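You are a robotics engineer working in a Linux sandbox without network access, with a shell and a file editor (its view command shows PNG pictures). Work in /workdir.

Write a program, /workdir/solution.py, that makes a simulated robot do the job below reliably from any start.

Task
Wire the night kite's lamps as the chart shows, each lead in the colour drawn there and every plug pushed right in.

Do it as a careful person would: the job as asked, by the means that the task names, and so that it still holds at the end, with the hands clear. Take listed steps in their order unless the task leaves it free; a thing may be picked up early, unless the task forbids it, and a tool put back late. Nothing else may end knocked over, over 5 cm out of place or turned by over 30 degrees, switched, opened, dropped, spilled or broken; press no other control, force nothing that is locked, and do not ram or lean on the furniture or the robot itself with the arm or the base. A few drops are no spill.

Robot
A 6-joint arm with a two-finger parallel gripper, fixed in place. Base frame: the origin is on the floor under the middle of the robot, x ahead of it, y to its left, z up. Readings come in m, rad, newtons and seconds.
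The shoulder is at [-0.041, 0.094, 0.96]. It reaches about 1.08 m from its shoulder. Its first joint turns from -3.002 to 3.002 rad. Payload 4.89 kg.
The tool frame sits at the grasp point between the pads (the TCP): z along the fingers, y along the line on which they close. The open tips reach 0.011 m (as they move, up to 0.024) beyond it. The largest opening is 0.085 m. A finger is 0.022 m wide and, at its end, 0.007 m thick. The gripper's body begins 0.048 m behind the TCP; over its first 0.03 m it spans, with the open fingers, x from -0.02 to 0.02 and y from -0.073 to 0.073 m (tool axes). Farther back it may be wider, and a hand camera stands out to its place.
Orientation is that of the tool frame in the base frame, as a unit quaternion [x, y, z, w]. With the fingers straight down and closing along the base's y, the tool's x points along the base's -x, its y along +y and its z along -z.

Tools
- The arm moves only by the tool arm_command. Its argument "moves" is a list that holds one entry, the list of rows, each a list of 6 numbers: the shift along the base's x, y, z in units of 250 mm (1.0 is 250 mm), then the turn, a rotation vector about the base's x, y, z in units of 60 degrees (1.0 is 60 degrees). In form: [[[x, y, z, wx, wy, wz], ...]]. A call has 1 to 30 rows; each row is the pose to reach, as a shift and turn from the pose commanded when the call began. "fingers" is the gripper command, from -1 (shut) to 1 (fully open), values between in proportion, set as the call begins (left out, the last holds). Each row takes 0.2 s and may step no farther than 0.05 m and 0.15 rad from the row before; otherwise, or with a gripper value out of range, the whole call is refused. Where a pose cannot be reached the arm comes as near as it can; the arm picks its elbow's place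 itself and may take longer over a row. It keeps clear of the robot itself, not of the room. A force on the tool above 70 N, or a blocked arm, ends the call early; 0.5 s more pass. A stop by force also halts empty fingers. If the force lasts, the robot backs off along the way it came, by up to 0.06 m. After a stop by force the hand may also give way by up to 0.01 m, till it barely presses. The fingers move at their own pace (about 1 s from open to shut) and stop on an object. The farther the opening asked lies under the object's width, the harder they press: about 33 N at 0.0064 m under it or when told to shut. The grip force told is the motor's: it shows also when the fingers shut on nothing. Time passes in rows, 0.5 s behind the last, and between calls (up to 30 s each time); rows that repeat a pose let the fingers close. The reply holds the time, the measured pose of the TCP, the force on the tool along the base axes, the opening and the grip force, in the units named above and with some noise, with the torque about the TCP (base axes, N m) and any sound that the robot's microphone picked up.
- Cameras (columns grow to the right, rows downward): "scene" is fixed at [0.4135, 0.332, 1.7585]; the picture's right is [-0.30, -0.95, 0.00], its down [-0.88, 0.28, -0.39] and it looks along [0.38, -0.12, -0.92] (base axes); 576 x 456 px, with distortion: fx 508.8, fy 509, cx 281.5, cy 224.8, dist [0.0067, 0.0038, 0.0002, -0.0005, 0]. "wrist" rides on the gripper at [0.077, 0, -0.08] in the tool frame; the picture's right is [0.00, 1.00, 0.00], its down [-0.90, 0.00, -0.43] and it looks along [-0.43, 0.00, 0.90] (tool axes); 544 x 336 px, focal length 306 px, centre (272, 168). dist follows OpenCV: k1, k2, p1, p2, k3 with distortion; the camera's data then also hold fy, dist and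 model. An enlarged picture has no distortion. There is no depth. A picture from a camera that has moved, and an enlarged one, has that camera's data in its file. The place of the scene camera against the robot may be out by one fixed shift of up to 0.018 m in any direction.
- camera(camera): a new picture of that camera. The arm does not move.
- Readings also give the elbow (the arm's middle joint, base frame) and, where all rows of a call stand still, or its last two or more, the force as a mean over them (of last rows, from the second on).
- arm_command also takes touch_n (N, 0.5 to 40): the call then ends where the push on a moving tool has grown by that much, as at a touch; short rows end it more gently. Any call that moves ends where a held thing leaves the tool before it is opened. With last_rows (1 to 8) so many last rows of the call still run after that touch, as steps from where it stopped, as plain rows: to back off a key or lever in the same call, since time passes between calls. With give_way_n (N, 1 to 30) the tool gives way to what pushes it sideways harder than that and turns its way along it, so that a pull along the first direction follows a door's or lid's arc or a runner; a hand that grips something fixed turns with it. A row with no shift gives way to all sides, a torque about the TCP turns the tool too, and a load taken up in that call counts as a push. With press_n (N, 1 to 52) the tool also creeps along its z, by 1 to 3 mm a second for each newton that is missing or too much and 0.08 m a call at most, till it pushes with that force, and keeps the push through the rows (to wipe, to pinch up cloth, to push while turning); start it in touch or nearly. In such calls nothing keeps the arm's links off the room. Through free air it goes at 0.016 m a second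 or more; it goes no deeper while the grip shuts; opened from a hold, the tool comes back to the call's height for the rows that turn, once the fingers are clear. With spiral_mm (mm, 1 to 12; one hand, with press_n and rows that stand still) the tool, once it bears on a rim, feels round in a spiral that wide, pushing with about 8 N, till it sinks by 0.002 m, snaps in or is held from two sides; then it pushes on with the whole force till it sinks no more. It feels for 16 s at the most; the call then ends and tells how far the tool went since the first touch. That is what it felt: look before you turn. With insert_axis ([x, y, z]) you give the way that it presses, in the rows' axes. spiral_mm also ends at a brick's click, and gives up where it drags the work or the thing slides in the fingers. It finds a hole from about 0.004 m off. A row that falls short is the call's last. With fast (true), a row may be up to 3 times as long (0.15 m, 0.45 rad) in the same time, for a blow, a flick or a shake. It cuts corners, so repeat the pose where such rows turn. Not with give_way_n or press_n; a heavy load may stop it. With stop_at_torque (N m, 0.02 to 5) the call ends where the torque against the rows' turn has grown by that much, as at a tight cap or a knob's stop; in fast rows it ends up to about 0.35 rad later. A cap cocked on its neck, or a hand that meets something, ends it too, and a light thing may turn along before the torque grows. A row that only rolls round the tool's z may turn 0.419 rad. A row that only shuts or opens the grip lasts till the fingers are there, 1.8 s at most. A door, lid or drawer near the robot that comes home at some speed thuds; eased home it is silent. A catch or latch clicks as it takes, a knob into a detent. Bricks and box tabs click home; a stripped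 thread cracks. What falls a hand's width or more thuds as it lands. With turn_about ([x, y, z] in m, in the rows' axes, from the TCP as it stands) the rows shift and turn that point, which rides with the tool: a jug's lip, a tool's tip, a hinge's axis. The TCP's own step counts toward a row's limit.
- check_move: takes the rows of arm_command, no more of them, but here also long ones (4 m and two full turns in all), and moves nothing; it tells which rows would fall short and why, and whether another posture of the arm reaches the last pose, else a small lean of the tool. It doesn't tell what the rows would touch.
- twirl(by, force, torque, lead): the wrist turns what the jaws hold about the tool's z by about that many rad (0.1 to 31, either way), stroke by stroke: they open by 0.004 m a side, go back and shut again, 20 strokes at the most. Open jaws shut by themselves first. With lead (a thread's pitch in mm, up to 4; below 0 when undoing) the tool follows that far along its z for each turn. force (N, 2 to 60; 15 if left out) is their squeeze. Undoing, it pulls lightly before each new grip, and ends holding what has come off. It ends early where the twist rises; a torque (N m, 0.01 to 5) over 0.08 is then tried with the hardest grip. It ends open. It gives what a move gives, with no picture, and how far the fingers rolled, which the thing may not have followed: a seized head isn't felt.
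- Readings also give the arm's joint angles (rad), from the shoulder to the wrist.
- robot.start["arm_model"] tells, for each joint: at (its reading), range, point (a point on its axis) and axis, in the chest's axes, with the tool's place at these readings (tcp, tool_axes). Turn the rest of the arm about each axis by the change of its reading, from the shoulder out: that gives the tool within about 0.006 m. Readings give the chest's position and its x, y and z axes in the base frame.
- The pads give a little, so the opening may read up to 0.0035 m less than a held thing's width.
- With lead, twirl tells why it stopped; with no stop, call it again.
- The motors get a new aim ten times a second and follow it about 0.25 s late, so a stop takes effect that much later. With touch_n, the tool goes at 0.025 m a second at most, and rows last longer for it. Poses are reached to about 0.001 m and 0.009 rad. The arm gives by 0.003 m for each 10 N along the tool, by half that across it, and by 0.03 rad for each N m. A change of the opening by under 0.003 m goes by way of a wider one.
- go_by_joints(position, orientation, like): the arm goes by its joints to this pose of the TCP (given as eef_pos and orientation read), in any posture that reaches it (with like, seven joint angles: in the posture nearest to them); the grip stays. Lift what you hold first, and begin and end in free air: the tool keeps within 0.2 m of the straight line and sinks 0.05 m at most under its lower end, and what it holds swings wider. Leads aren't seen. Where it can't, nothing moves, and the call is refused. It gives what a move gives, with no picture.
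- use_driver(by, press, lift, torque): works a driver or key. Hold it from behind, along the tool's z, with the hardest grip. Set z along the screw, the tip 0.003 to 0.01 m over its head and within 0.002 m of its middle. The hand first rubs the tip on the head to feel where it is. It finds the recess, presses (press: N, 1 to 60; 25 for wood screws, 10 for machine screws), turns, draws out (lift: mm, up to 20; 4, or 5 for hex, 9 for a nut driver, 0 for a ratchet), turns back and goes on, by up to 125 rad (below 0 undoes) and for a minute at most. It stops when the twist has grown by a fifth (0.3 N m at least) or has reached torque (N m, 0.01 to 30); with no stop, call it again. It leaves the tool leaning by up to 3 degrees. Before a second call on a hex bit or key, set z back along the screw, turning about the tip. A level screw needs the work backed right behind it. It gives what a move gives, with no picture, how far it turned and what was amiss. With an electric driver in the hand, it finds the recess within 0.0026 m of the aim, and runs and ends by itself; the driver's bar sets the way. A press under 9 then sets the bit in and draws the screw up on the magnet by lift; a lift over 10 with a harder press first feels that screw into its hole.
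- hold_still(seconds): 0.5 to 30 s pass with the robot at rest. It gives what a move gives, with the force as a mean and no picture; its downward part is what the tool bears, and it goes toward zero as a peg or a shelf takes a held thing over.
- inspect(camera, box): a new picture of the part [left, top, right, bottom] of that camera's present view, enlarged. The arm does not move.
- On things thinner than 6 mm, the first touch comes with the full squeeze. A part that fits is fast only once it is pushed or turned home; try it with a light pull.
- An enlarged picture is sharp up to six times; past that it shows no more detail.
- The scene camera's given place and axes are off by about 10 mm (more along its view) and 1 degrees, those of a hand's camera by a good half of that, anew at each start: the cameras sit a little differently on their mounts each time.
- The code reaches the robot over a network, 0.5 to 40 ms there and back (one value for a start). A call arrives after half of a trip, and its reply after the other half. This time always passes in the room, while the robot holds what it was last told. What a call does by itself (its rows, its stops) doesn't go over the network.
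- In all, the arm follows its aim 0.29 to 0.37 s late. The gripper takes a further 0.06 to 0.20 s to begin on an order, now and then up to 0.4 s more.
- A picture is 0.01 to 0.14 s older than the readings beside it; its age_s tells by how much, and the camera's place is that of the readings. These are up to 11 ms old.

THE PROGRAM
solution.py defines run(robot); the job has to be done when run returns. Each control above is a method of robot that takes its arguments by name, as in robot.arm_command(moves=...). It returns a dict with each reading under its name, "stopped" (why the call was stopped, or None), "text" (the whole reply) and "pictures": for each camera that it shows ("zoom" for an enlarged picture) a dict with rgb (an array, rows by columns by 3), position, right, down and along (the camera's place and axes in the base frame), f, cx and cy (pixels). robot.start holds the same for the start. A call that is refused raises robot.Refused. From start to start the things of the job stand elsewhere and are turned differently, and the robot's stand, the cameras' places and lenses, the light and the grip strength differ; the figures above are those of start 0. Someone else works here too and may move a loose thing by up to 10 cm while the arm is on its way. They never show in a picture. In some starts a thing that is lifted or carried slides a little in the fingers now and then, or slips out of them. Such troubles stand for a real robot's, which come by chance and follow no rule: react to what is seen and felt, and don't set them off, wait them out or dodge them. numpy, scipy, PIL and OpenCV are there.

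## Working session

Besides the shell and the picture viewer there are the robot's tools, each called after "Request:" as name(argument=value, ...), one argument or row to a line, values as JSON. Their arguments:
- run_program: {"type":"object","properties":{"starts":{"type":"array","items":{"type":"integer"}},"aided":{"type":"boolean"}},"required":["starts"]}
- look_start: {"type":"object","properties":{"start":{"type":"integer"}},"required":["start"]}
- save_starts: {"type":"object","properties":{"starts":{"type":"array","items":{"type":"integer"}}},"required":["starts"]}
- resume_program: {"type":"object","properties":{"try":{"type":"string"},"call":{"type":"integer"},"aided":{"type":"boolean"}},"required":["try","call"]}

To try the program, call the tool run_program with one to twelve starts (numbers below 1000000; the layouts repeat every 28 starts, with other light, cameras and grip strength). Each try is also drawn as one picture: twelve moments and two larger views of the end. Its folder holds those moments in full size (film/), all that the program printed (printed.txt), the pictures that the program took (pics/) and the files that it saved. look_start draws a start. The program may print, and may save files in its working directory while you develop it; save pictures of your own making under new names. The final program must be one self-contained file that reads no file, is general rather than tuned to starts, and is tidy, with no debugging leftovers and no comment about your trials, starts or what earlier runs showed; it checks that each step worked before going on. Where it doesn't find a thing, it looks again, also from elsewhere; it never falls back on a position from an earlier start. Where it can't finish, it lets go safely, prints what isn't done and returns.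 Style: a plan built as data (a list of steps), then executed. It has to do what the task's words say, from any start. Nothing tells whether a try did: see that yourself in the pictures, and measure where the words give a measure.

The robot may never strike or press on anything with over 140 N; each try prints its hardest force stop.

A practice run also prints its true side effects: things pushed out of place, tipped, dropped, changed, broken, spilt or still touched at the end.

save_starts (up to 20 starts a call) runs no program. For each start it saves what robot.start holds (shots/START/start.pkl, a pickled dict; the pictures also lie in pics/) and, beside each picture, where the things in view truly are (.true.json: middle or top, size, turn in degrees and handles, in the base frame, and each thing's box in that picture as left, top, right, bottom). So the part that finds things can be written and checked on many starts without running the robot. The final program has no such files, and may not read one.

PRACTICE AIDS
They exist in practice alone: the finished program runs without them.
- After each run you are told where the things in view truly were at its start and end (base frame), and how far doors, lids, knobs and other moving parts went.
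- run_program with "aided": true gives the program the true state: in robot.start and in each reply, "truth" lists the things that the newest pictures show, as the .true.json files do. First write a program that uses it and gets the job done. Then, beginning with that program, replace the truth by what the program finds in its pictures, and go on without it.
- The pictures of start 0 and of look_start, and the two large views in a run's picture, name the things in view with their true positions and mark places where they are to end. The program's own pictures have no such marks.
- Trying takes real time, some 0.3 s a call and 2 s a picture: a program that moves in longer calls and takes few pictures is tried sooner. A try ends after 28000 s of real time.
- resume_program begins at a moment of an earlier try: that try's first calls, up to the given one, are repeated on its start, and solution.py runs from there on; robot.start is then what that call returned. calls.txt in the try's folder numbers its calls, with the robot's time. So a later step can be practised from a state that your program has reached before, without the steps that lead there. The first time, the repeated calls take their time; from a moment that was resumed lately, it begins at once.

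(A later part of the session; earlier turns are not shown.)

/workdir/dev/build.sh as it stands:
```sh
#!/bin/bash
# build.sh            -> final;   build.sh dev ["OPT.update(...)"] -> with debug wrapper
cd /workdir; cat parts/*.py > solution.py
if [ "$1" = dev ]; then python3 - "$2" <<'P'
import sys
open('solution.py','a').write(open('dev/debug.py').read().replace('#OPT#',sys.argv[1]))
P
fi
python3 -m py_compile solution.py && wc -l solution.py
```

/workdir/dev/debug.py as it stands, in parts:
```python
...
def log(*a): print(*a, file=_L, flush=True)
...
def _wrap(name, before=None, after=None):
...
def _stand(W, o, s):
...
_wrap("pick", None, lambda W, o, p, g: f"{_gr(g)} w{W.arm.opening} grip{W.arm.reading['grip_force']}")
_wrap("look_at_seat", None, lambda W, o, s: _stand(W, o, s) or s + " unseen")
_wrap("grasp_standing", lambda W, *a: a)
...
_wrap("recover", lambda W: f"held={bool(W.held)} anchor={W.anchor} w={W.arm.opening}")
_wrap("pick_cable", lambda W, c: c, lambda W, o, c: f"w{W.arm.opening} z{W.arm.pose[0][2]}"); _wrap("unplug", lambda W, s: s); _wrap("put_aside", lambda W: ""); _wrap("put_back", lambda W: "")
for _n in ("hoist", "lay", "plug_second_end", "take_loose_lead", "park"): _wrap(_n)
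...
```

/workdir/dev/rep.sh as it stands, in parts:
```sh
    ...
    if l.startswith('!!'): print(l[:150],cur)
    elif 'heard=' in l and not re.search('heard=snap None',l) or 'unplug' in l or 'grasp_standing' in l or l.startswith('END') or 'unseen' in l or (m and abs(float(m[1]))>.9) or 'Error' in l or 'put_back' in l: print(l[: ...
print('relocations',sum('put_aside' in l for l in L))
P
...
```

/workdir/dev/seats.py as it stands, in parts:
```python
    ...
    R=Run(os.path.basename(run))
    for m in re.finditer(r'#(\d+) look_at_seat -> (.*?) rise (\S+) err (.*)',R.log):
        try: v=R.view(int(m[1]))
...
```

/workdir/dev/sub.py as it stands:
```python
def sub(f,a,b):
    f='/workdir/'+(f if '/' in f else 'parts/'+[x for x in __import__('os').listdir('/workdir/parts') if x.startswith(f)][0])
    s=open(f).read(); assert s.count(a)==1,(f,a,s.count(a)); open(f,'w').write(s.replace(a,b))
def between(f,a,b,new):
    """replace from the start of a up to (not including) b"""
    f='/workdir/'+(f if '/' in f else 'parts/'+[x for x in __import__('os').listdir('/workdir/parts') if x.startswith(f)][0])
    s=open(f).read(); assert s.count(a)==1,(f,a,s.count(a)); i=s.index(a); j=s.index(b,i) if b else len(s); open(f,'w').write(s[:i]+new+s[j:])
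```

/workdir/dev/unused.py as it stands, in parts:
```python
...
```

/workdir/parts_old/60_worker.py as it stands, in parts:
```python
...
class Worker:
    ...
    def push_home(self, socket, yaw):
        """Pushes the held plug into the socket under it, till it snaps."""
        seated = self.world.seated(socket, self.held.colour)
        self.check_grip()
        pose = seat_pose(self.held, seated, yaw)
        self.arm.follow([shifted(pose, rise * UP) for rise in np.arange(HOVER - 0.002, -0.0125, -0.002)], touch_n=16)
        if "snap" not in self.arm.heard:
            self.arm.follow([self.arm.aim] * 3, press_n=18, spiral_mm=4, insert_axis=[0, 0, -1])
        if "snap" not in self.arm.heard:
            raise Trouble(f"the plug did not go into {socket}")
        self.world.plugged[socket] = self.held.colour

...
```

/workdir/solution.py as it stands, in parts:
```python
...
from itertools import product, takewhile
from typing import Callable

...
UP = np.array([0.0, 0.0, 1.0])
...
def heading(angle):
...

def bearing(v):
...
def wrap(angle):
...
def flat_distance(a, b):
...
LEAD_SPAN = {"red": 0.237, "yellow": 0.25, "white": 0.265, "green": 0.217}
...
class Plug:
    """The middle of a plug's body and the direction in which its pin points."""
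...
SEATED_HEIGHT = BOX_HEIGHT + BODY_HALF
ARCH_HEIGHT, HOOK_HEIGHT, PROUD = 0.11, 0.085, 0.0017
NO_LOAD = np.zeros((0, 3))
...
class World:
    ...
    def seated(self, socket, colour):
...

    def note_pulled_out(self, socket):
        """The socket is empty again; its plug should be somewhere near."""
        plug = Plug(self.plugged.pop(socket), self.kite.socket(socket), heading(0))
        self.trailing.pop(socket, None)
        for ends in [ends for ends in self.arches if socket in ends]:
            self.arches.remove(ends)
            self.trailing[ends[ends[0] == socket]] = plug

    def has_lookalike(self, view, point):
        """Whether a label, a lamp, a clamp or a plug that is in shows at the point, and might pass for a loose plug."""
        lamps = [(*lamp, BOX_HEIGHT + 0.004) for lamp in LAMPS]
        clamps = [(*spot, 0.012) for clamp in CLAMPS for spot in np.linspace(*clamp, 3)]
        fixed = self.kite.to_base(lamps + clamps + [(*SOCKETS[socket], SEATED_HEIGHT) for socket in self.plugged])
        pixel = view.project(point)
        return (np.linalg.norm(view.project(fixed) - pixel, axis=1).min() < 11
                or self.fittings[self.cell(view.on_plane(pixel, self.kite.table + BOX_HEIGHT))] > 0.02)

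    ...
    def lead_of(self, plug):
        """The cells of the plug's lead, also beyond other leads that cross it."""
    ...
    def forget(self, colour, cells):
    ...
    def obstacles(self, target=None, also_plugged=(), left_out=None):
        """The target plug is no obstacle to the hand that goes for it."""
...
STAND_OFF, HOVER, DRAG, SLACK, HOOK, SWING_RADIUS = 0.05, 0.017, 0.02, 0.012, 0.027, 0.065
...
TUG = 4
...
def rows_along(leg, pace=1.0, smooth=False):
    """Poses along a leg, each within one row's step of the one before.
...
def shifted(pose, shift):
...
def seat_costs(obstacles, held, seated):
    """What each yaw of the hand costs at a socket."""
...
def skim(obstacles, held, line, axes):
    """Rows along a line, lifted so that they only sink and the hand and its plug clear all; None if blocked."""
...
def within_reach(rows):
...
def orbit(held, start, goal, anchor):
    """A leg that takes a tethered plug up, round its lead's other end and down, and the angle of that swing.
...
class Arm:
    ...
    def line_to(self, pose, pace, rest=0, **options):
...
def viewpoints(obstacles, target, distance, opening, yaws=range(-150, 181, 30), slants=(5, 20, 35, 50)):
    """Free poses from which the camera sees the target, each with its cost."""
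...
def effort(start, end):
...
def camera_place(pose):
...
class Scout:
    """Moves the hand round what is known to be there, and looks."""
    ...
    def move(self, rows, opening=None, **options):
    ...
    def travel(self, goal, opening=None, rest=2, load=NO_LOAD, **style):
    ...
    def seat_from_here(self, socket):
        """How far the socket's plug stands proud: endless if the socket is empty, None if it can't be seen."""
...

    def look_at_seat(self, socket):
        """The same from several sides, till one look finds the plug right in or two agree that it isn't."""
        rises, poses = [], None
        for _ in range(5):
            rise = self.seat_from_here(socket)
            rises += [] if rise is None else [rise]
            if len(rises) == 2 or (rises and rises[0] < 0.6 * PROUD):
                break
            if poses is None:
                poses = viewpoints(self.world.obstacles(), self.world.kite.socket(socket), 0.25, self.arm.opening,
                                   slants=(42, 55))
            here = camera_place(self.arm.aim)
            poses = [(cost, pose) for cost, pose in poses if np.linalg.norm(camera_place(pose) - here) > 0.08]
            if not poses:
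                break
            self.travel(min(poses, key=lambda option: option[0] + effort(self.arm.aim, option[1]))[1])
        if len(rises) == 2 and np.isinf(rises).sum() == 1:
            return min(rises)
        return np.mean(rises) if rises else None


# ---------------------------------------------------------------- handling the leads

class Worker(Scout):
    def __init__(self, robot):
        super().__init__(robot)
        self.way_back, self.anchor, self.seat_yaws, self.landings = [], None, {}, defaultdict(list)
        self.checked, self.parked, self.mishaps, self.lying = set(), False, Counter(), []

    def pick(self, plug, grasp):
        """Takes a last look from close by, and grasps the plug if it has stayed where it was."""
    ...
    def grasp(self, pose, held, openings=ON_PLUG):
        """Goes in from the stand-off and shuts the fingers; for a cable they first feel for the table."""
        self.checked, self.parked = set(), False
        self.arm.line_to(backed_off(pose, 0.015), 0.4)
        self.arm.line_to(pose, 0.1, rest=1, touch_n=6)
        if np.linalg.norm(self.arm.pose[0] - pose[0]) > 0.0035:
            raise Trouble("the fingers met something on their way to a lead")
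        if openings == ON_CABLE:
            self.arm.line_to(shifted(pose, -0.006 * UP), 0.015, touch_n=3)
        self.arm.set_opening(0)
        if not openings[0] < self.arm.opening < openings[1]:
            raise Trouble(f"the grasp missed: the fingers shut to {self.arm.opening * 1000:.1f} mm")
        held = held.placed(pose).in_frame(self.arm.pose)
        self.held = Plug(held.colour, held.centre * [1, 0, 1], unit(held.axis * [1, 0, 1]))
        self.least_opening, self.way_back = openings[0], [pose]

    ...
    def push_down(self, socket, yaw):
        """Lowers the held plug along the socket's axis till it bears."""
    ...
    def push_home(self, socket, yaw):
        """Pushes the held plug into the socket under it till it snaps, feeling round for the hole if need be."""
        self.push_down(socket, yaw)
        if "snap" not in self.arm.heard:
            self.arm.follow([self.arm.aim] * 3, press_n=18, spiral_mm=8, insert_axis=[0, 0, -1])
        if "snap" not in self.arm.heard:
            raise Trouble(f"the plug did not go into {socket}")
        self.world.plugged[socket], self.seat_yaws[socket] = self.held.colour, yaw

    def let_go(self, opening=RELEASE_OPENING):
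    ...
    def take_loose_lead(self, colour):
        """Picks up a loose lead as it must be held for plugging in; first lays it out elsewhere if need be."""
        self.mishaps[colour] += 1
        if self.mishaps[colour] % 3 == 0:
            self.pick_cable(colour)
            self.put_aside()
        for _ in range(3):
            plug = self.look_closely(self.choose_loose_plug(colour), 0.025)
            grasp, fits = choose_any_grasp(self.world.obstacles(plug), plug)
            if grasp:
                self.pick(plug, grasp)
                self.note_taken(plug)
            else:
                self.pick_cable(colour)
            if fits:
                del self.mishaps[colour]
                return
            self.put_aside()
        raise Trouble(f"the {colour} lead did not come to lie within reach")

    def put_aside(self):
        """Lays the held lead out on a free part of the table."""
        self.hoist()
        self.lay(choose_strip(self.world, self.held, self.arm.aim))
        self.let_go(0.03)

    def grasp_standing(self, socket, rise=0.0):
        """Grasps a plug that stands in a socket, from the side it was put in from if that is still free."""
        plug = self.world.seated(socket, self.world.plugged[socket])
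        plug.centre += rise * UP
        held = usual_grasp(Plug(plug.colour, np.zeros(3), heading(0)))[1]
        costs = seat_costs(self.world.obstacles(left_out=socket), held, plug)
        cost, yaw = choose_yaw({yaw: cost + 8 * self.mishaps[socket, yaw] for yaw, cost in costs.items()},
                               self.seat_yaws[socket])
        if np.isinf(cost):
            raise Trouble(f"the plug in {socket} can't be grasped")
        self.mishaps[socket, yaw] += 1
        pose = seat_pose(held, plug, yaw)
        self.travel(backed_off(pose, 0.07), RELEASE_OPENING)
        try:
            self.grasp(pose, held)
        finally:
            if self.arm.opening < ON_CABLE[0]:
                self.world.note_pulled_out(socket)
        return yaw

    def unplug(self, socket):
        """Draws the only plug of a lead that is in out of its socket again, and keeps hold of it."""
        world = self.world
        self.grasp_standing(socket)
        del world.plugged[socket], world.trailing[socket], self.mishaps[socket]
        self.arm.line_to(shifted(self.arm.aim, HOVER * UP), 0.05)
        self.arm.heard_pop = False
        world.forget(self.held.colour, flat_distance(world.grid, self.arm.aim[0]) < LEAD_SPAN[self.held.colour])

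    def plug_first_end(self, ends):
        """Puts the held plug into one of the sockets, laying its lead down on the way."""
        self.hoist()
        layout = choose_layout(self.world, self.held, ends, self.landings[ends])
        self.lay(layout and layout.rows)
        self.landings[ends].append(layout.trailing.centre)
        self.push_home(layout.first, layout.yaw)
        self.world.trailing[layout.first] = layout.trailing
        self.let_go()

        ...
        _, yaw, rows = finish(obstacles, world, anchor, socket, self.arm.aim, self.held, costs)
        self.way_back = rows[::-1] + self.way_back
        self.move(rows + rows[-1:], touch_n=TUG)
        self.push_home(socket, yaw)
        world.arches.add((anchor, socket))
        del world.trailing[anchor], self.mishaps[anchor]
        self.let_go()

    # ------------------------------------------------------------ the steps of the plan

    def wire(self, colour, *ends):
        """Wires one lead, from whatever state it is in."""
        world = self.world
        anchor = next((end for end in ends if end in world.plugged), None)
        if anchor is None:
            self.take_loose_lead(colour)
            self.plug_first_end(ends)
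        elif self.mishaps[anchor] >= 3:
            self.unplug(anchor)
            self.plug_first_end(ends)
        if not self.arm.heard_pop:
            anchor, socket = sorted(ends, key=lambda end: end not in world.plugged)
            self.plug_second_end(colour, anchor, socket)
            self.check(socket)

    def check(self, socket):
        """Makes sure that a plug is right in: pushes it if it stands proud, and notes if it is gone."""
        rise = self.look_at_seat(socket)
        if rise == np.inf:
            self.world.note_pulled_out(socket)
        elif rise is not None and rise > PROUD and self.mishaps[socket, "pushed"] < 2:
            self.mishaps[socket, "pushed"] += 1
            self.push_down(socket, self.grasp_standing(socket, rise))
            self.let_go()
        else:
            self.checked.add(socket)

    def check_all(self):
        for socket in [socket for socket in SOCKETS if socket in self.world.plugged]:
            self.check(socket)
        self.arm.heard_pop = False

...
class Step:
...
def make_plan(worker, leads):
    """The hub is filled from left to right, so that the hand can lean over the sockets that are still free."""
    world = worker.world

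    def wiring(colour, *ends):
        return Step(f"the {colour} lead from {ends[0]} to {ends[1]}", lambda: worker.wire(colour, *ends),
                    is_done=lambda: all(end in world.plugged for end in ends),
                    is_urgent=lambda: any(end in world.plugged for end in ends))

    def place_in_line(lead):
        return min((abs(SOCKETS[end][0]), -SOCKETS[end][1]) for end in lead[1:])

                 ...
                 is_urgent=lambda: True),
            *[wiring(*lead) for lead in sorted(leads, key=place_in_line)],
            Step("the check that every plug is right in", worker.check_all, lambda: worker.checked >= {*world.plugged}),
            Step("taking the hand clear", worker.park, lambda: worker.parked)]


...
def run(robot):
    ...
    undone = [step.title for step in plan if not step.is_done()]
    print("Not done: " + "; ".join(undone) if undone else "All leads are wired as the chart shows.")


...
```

```bash
cd /workdir && python3 - <<'E'
exec(open('/workdir/dev/sub.py').read())
between('60','    def look_at_seat(self, socket):','\n\n# ---------------------------------------------------------------- handling','''    def look_at_seat(self, socket):
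        """The same from two sides, and from a third unless both find the plug right in."""
        spot, rises = self.world.kite.socket(socket), []
        poses = viewpoints(self.world.obstacles(), spot, 0.25, self.arm.opening, slants=(42, 55))

        def side(pose):
            return bearing(camera_place(pose) - spot)

        while True:
            rise = self.seat_from_here(socket)
            rises += [] if rise is None else [rise]
            apart = np.radians(20 if rise is None else 50)
            poses = [(cost, pose) for cost, pose in poses if abs(wrap(side(pose) - side(self.arm.aim))) > apart]
            if not poses or len(rises) == 3 or (len(rises) == 2 and max(rises) < PROUD):
                return median_low(rises) if rises else None
            self.travel(min(poses, key=lambda option: option[0] + effort(self.arm.aim, option[1]))[1])
''')
sub('10','from typing import Callable','from statistics import median_low\nfrom typing import Callable')
sub('40','0.11, 0.085, 0.0017','0.11, 0.085, 0.0007')
sub('60','''        self.way_back, self.anchor, self.seat_yaws, self.landings = [], None, {}, defaultdict(list)
        self.checked, self.parked, self.mishaps, self.lying = set(), False, Counter(), []
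''','''        self.way_back, self.anchor, self.lying = [], None, []
        self.seat_yaws, self.landings, self.mishaps = defaultdict(list), defaultdict(list), Counter()
        self.rises, self.parked = {}, False
''')
sub('60','self.checked, self.parked = set(), False\n','self.rises, self.parked = {}, False\n')
sub('60','''        self.push_down(socket, yaw)
        if "snap" not in self.arm.heard:
            self.arm.follow''','''        self.seat_yaws[socket].append(yaw)
        self.push_down(socket, yaw)
        if "snap" not in self.arm.heard:
            self.arm.follow''')
sub('60','self.world.plugged[socket], self.seat_yaws[socket] = self.held.colour, yaw','self.world.plugged[socket] = self.held.colour')
sub('60','                               self.seat_yaws[socket])','                               self.seat_yaws[socket][-1])')
between('60','    def unplug(self, socket):','    def plug_first_end','''    def draw_out(self, socket, rise=0.0):
        """Draws a plug out of its socket again, and keeps hold of it."""
        self.grasp_standing(socket, rise)
        self.world.note_pulled_out(socket)
        self.arm.line_to(shifted(self.arm.aim, HOVER * UP), 0.05)
        self.arm.heard_pop = False

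    def take_lead_back(self, anchor):
        """Takes a lead of which only one plug is in by that plug, to begin with it again."""
        self.draw_out(anchor)
        del self.mishaps[anchor]
        reach = flat_distance(self.world.grid, self.arm.aim[0]) < LEAD_SPAN[self.held.colour]
        self.world.forget(self.held.colour, reach)

''')
between('60','''        self.pick(plug, grasp)
        self.anchor = anchor''','    # ------------------------------------------------------------ the steps','''        self.pick(plug, grasp)
        world.forget(colour, world.lead_of(plug))
        self.swing_home(obstacles, anchor, socket)

    def swing_home(self, obstacles, anchor, socket):
        """Takes the held plug round its anchor and into the socket, from a side not tried there before."""
        world, self.anchor = self.world, anchor
        costs = {yaw: cost + 10 * any(abs(yaw - tried) < 0.7 for tried in self.seat_yaws[socket])
                 for yaw, cost in seat_costs(obstacles, self.held, world.seated(socket, self.held.colour)).items()}
        _, yaw, rows = finish(obstacles, world, anchor, socket, self.arm.aim, self.held, costs)
        self.way_back = rows[::-1] + self.way_back
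        self.move(rows + rows[-1:], touch_n=TUG)
        self.push_home(socket, yaw)
        world.arches.add((anchor, socket))
        del world.trailing[anchor], self.mishaps[anchor]
        self.let_go()

    def mend(self, socket, rise):
        """Pushes a proud plug again; if that hasn't helped, a cable may lie under it, and it is put in anew."""
        self.mishaps[socket, "proud"] += 1
        anchor = self.world.other_end(socket)
        if anchor and self.mishaps[socket, "proud"] > 1:
            self.draw_out(socket, rise)
            self.swing_home(self.world.obstacles(), anchor, socket)
        else:
            self.push_down(socket, self.grasp_standing(socket, rise))
            self.let_go()

''')
sub('60','self.unplug(anchor)','self.take_lead_back(anchor)')
between('60','    def check(self, socket):','    def check_all','''    def check(self, socket):
        """Makes sure that a plug is right in: mends it if it stands proud, and notes if it is gone."""
        while (rise := self.look_at_seat(socket) or 0.0) < np.inf:
            if rise < PROUD or self.mishaps[socket, "proud"] >= 3:
                self.rises[socket] = rise
                return
            self.mend(socket, rise)
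        self.world.note_pulled_out(socket)

''')
between('40','    def note_pulled_out','    def has_lookalike','''    def other_end(self, socket):
        """The socket in which the other plug of this socket's lead is, or None."""
        return next((ends[ends[0] == socket] for ends in self.arches if socket in ends), None)

    def note_pulled_out(self, socket):
        """The socket is empty again; its plug should be somewhere near."""
        plug = Plug(self.plugged.pop(socket), self.kite.socket(socket), heading(0))
        self.trailing.pop(socket, None)
        if anchor := self.other_end(socket):
            self.arches -= {(anchor, socket), (socket, anchor)}
            self.trailing[anchor] = plug

''')
sub('70','''            Step("the check that every plug is right in", worker.check_all, lambda: worker.checked >= {*world.plugged}),
''','''            Step("the check that every plug is right in", worker.check_all,
                 lambda: worker.rises.keys() >= world.plugged.keys()),
''')
sub('70','''    print("Not done: "''','''    undone += [f"the plug in {socket} stands {rise * 1000:.1f} mm proud"
               for socket, rise in worker.rises.items() if rise > PROUD]
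    print("Not done: "''')
sub('dev/debug.py','_wrap("unplug", lambda W, s: s)','_wrap("take_lead_back", lambda W, s: "unplug " + s); _wrap("mend", lambda W, s, r: f"{s} {r * 1000:.1f}")')
sub('dev/debug.py','''_wrap("look_at_seat", None, lambda W, o, s: _stand(W, o, s) or s + " unseen")''','''RISES = []
_sfh = Scout.seat_from_here
def _sfh2(W, s):
    n = W.robot.n; r = _sfh(W, s)
    if W.robot.n > n: RISES.append(f"{W.robot.n}@{np.degrees(bearing(camera_place(W.arm.pose) - W.world.kite.socket(s))):.0f}:" + ("-" if r is None else f"{r * 1000:.1f}"))
    return r
Scout.seat_from_here = _sfh2
def _seen(): o = " ".join(RISES); RISES.clear(); return " | " + o
_wrap("look_at_seat", None, lambda W, o, s: (_stand(W, o, s) or s + " unseen") + _seen())''')
E
sed -i "s/or 'unplug' in l/or 'unplug' in l or ' mend ' in l/; s/abs(float(m\[1\]))>.9/float(m[1])>.65/" dev/rep.sh
sed -i "s/err (.\*)',R.log/err (\\\\[.*?\\\\]|\\\\?)',R.log/" dev/seats.py; grep -n finditer dev/seats.py
cat > dev/exp_pinch.py <<'E'

# ======== EXPERIMENT: provoke a pinch at left IN (low run-in from behind), and force one putting-in anew
import random
_finish = finish; PROVOKE = [False]; FORCE = [random.Random().choice(["BATTERY", "right IN", "nose IN", "left tip IN", "right tip IN", "left IN"])]
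def finish(obstacles, world, anchor, socket, pose, held, costs):
    cost, yaw, rows = _finish(obstacles, world, anchor, socket, pose, held, costs)
    if PROVOKE[0] and socket == "left IN":
        hover, axes = rows[-1]; a = world.seated(anchor, held.colour).centre
        run_in = skim(obstacles, held, np.linspace(hover - .03 * heading(yaw), hover, 6), axes) or [(hover, axes)]
        more = rows_along(orbit(held, pose, run_in[0], a)[0], 0.7, smooth=True) + run_in
        if within_reach(more): rows = more; log("   provoked")
    return cost, yaw, rows
_sw = Worker.swing_home
def _sw2(W, ob, anchor, socket):
    PROVOKE[0] = not W.seat_yaws[socket]
    try: _sw(W, ob, anchor, socket)
    finally: PROVOKE[0] = False
Worker.swing_home = _sw2
_ck = Worker.check
def _ck2(W, socket):
    _ck(W, socket)
    if len(W.world.plugged) == 12 and FORCE and W.world.other_end(FORCE[0]):
        s = FORCE.pop(); log("!! forced", s); W.mishaps[s, "proud"] = 1; W.mend(s, 0.0); _ck(W, s)
Worker.check = _ck2
E
python3 dev/unused.py; awk 'length>120' parts/*.py; dev/build.sh dev "OPT.update(grips=False)" && cat dev/exp_pinch.py >> solution.py && python3 -m py_compile solution.py
```

```text
7:    for m in re.finditer(r'#(\d+) look_at_seat -> (.*?) rise (\S+) err (\[.*?\]|\?)',R.log):
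[]
undefined set()
2034 solution.py
```

```bash
cd /workdir; ls; cat dev/exp_pinch.py; wc -l parts/* solution.py
```

```text
__pycache__
dev
log.txt
parts
parts_old
pics
runs
shots
solution.py
start0
v

# ======== EXPERIMENT: provoke a pinch at left IN (low run-in from behind), and force one putting-in anew
import random
_finish = finish; PROVOKE = [False]; FORCE = [random.Random().choice(["BATTERY", "right IN", "nose IN", "left tip IN", "right tip IN", "left IN"])]
def finish(obstacles, world, anchor, socket, pose, held, costs):
    cost, yaw, rows = _finish(obstacles, world, anchor, socket, pose, held, costs)
    if PROVOKE[0] and socket == "left IN":
        hover, axes = rows[-1]; a = world.seated(anchor, held.colour).centre
        run_in = skim(obstacles, held, np.linspace(hover - .03 * heading(yaw), hover, 6), axes) or [(hover, axes)]
        more = rows_along(orbit(held, pose, run_in[0], a)[0], 0.7, smooth=True) + run_in
        if within_reach(more): rows = more; log("   provoked")
    return cost, yaw, rows
_sw = Worker.swing_home
def _sw2(W, ob, anchor, socket):
    PROVOKE[0] = not W.seat_yaws[socket]
    try: _sw(W, ob, anchor, socket)
    finally: PROVOKE[0] = False
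Worker.swing_home = _sw2
_ck = Worker.check
def _ck2(W, socket):
    _ck(W, socket)
    if len(W.world.plugged) == 12 and FORCE and W.world.other_end(FORCE[0]):
        s = FORCE.pop(); log("!! forced", s); W.mishaps[s, "proud"] = 1; W.mend(s, 0.0); _ck(W, s)
Worker.check = _ck2
   182 parts/10_geometry.py
    50 parts/15_hand.py
    99 parts/20_kite.py
   177 parts/30_plugs.py
    70 parts/35_chart.py
   185 parts/40_world.py
   369 parts/45_planning.py
    60 parts/50_arm.py
   136 parts/55_eyes.py
   479 parts/60_worker.py
    67 parts/70_plan.py
  2058 solution.py
  3932 total
```

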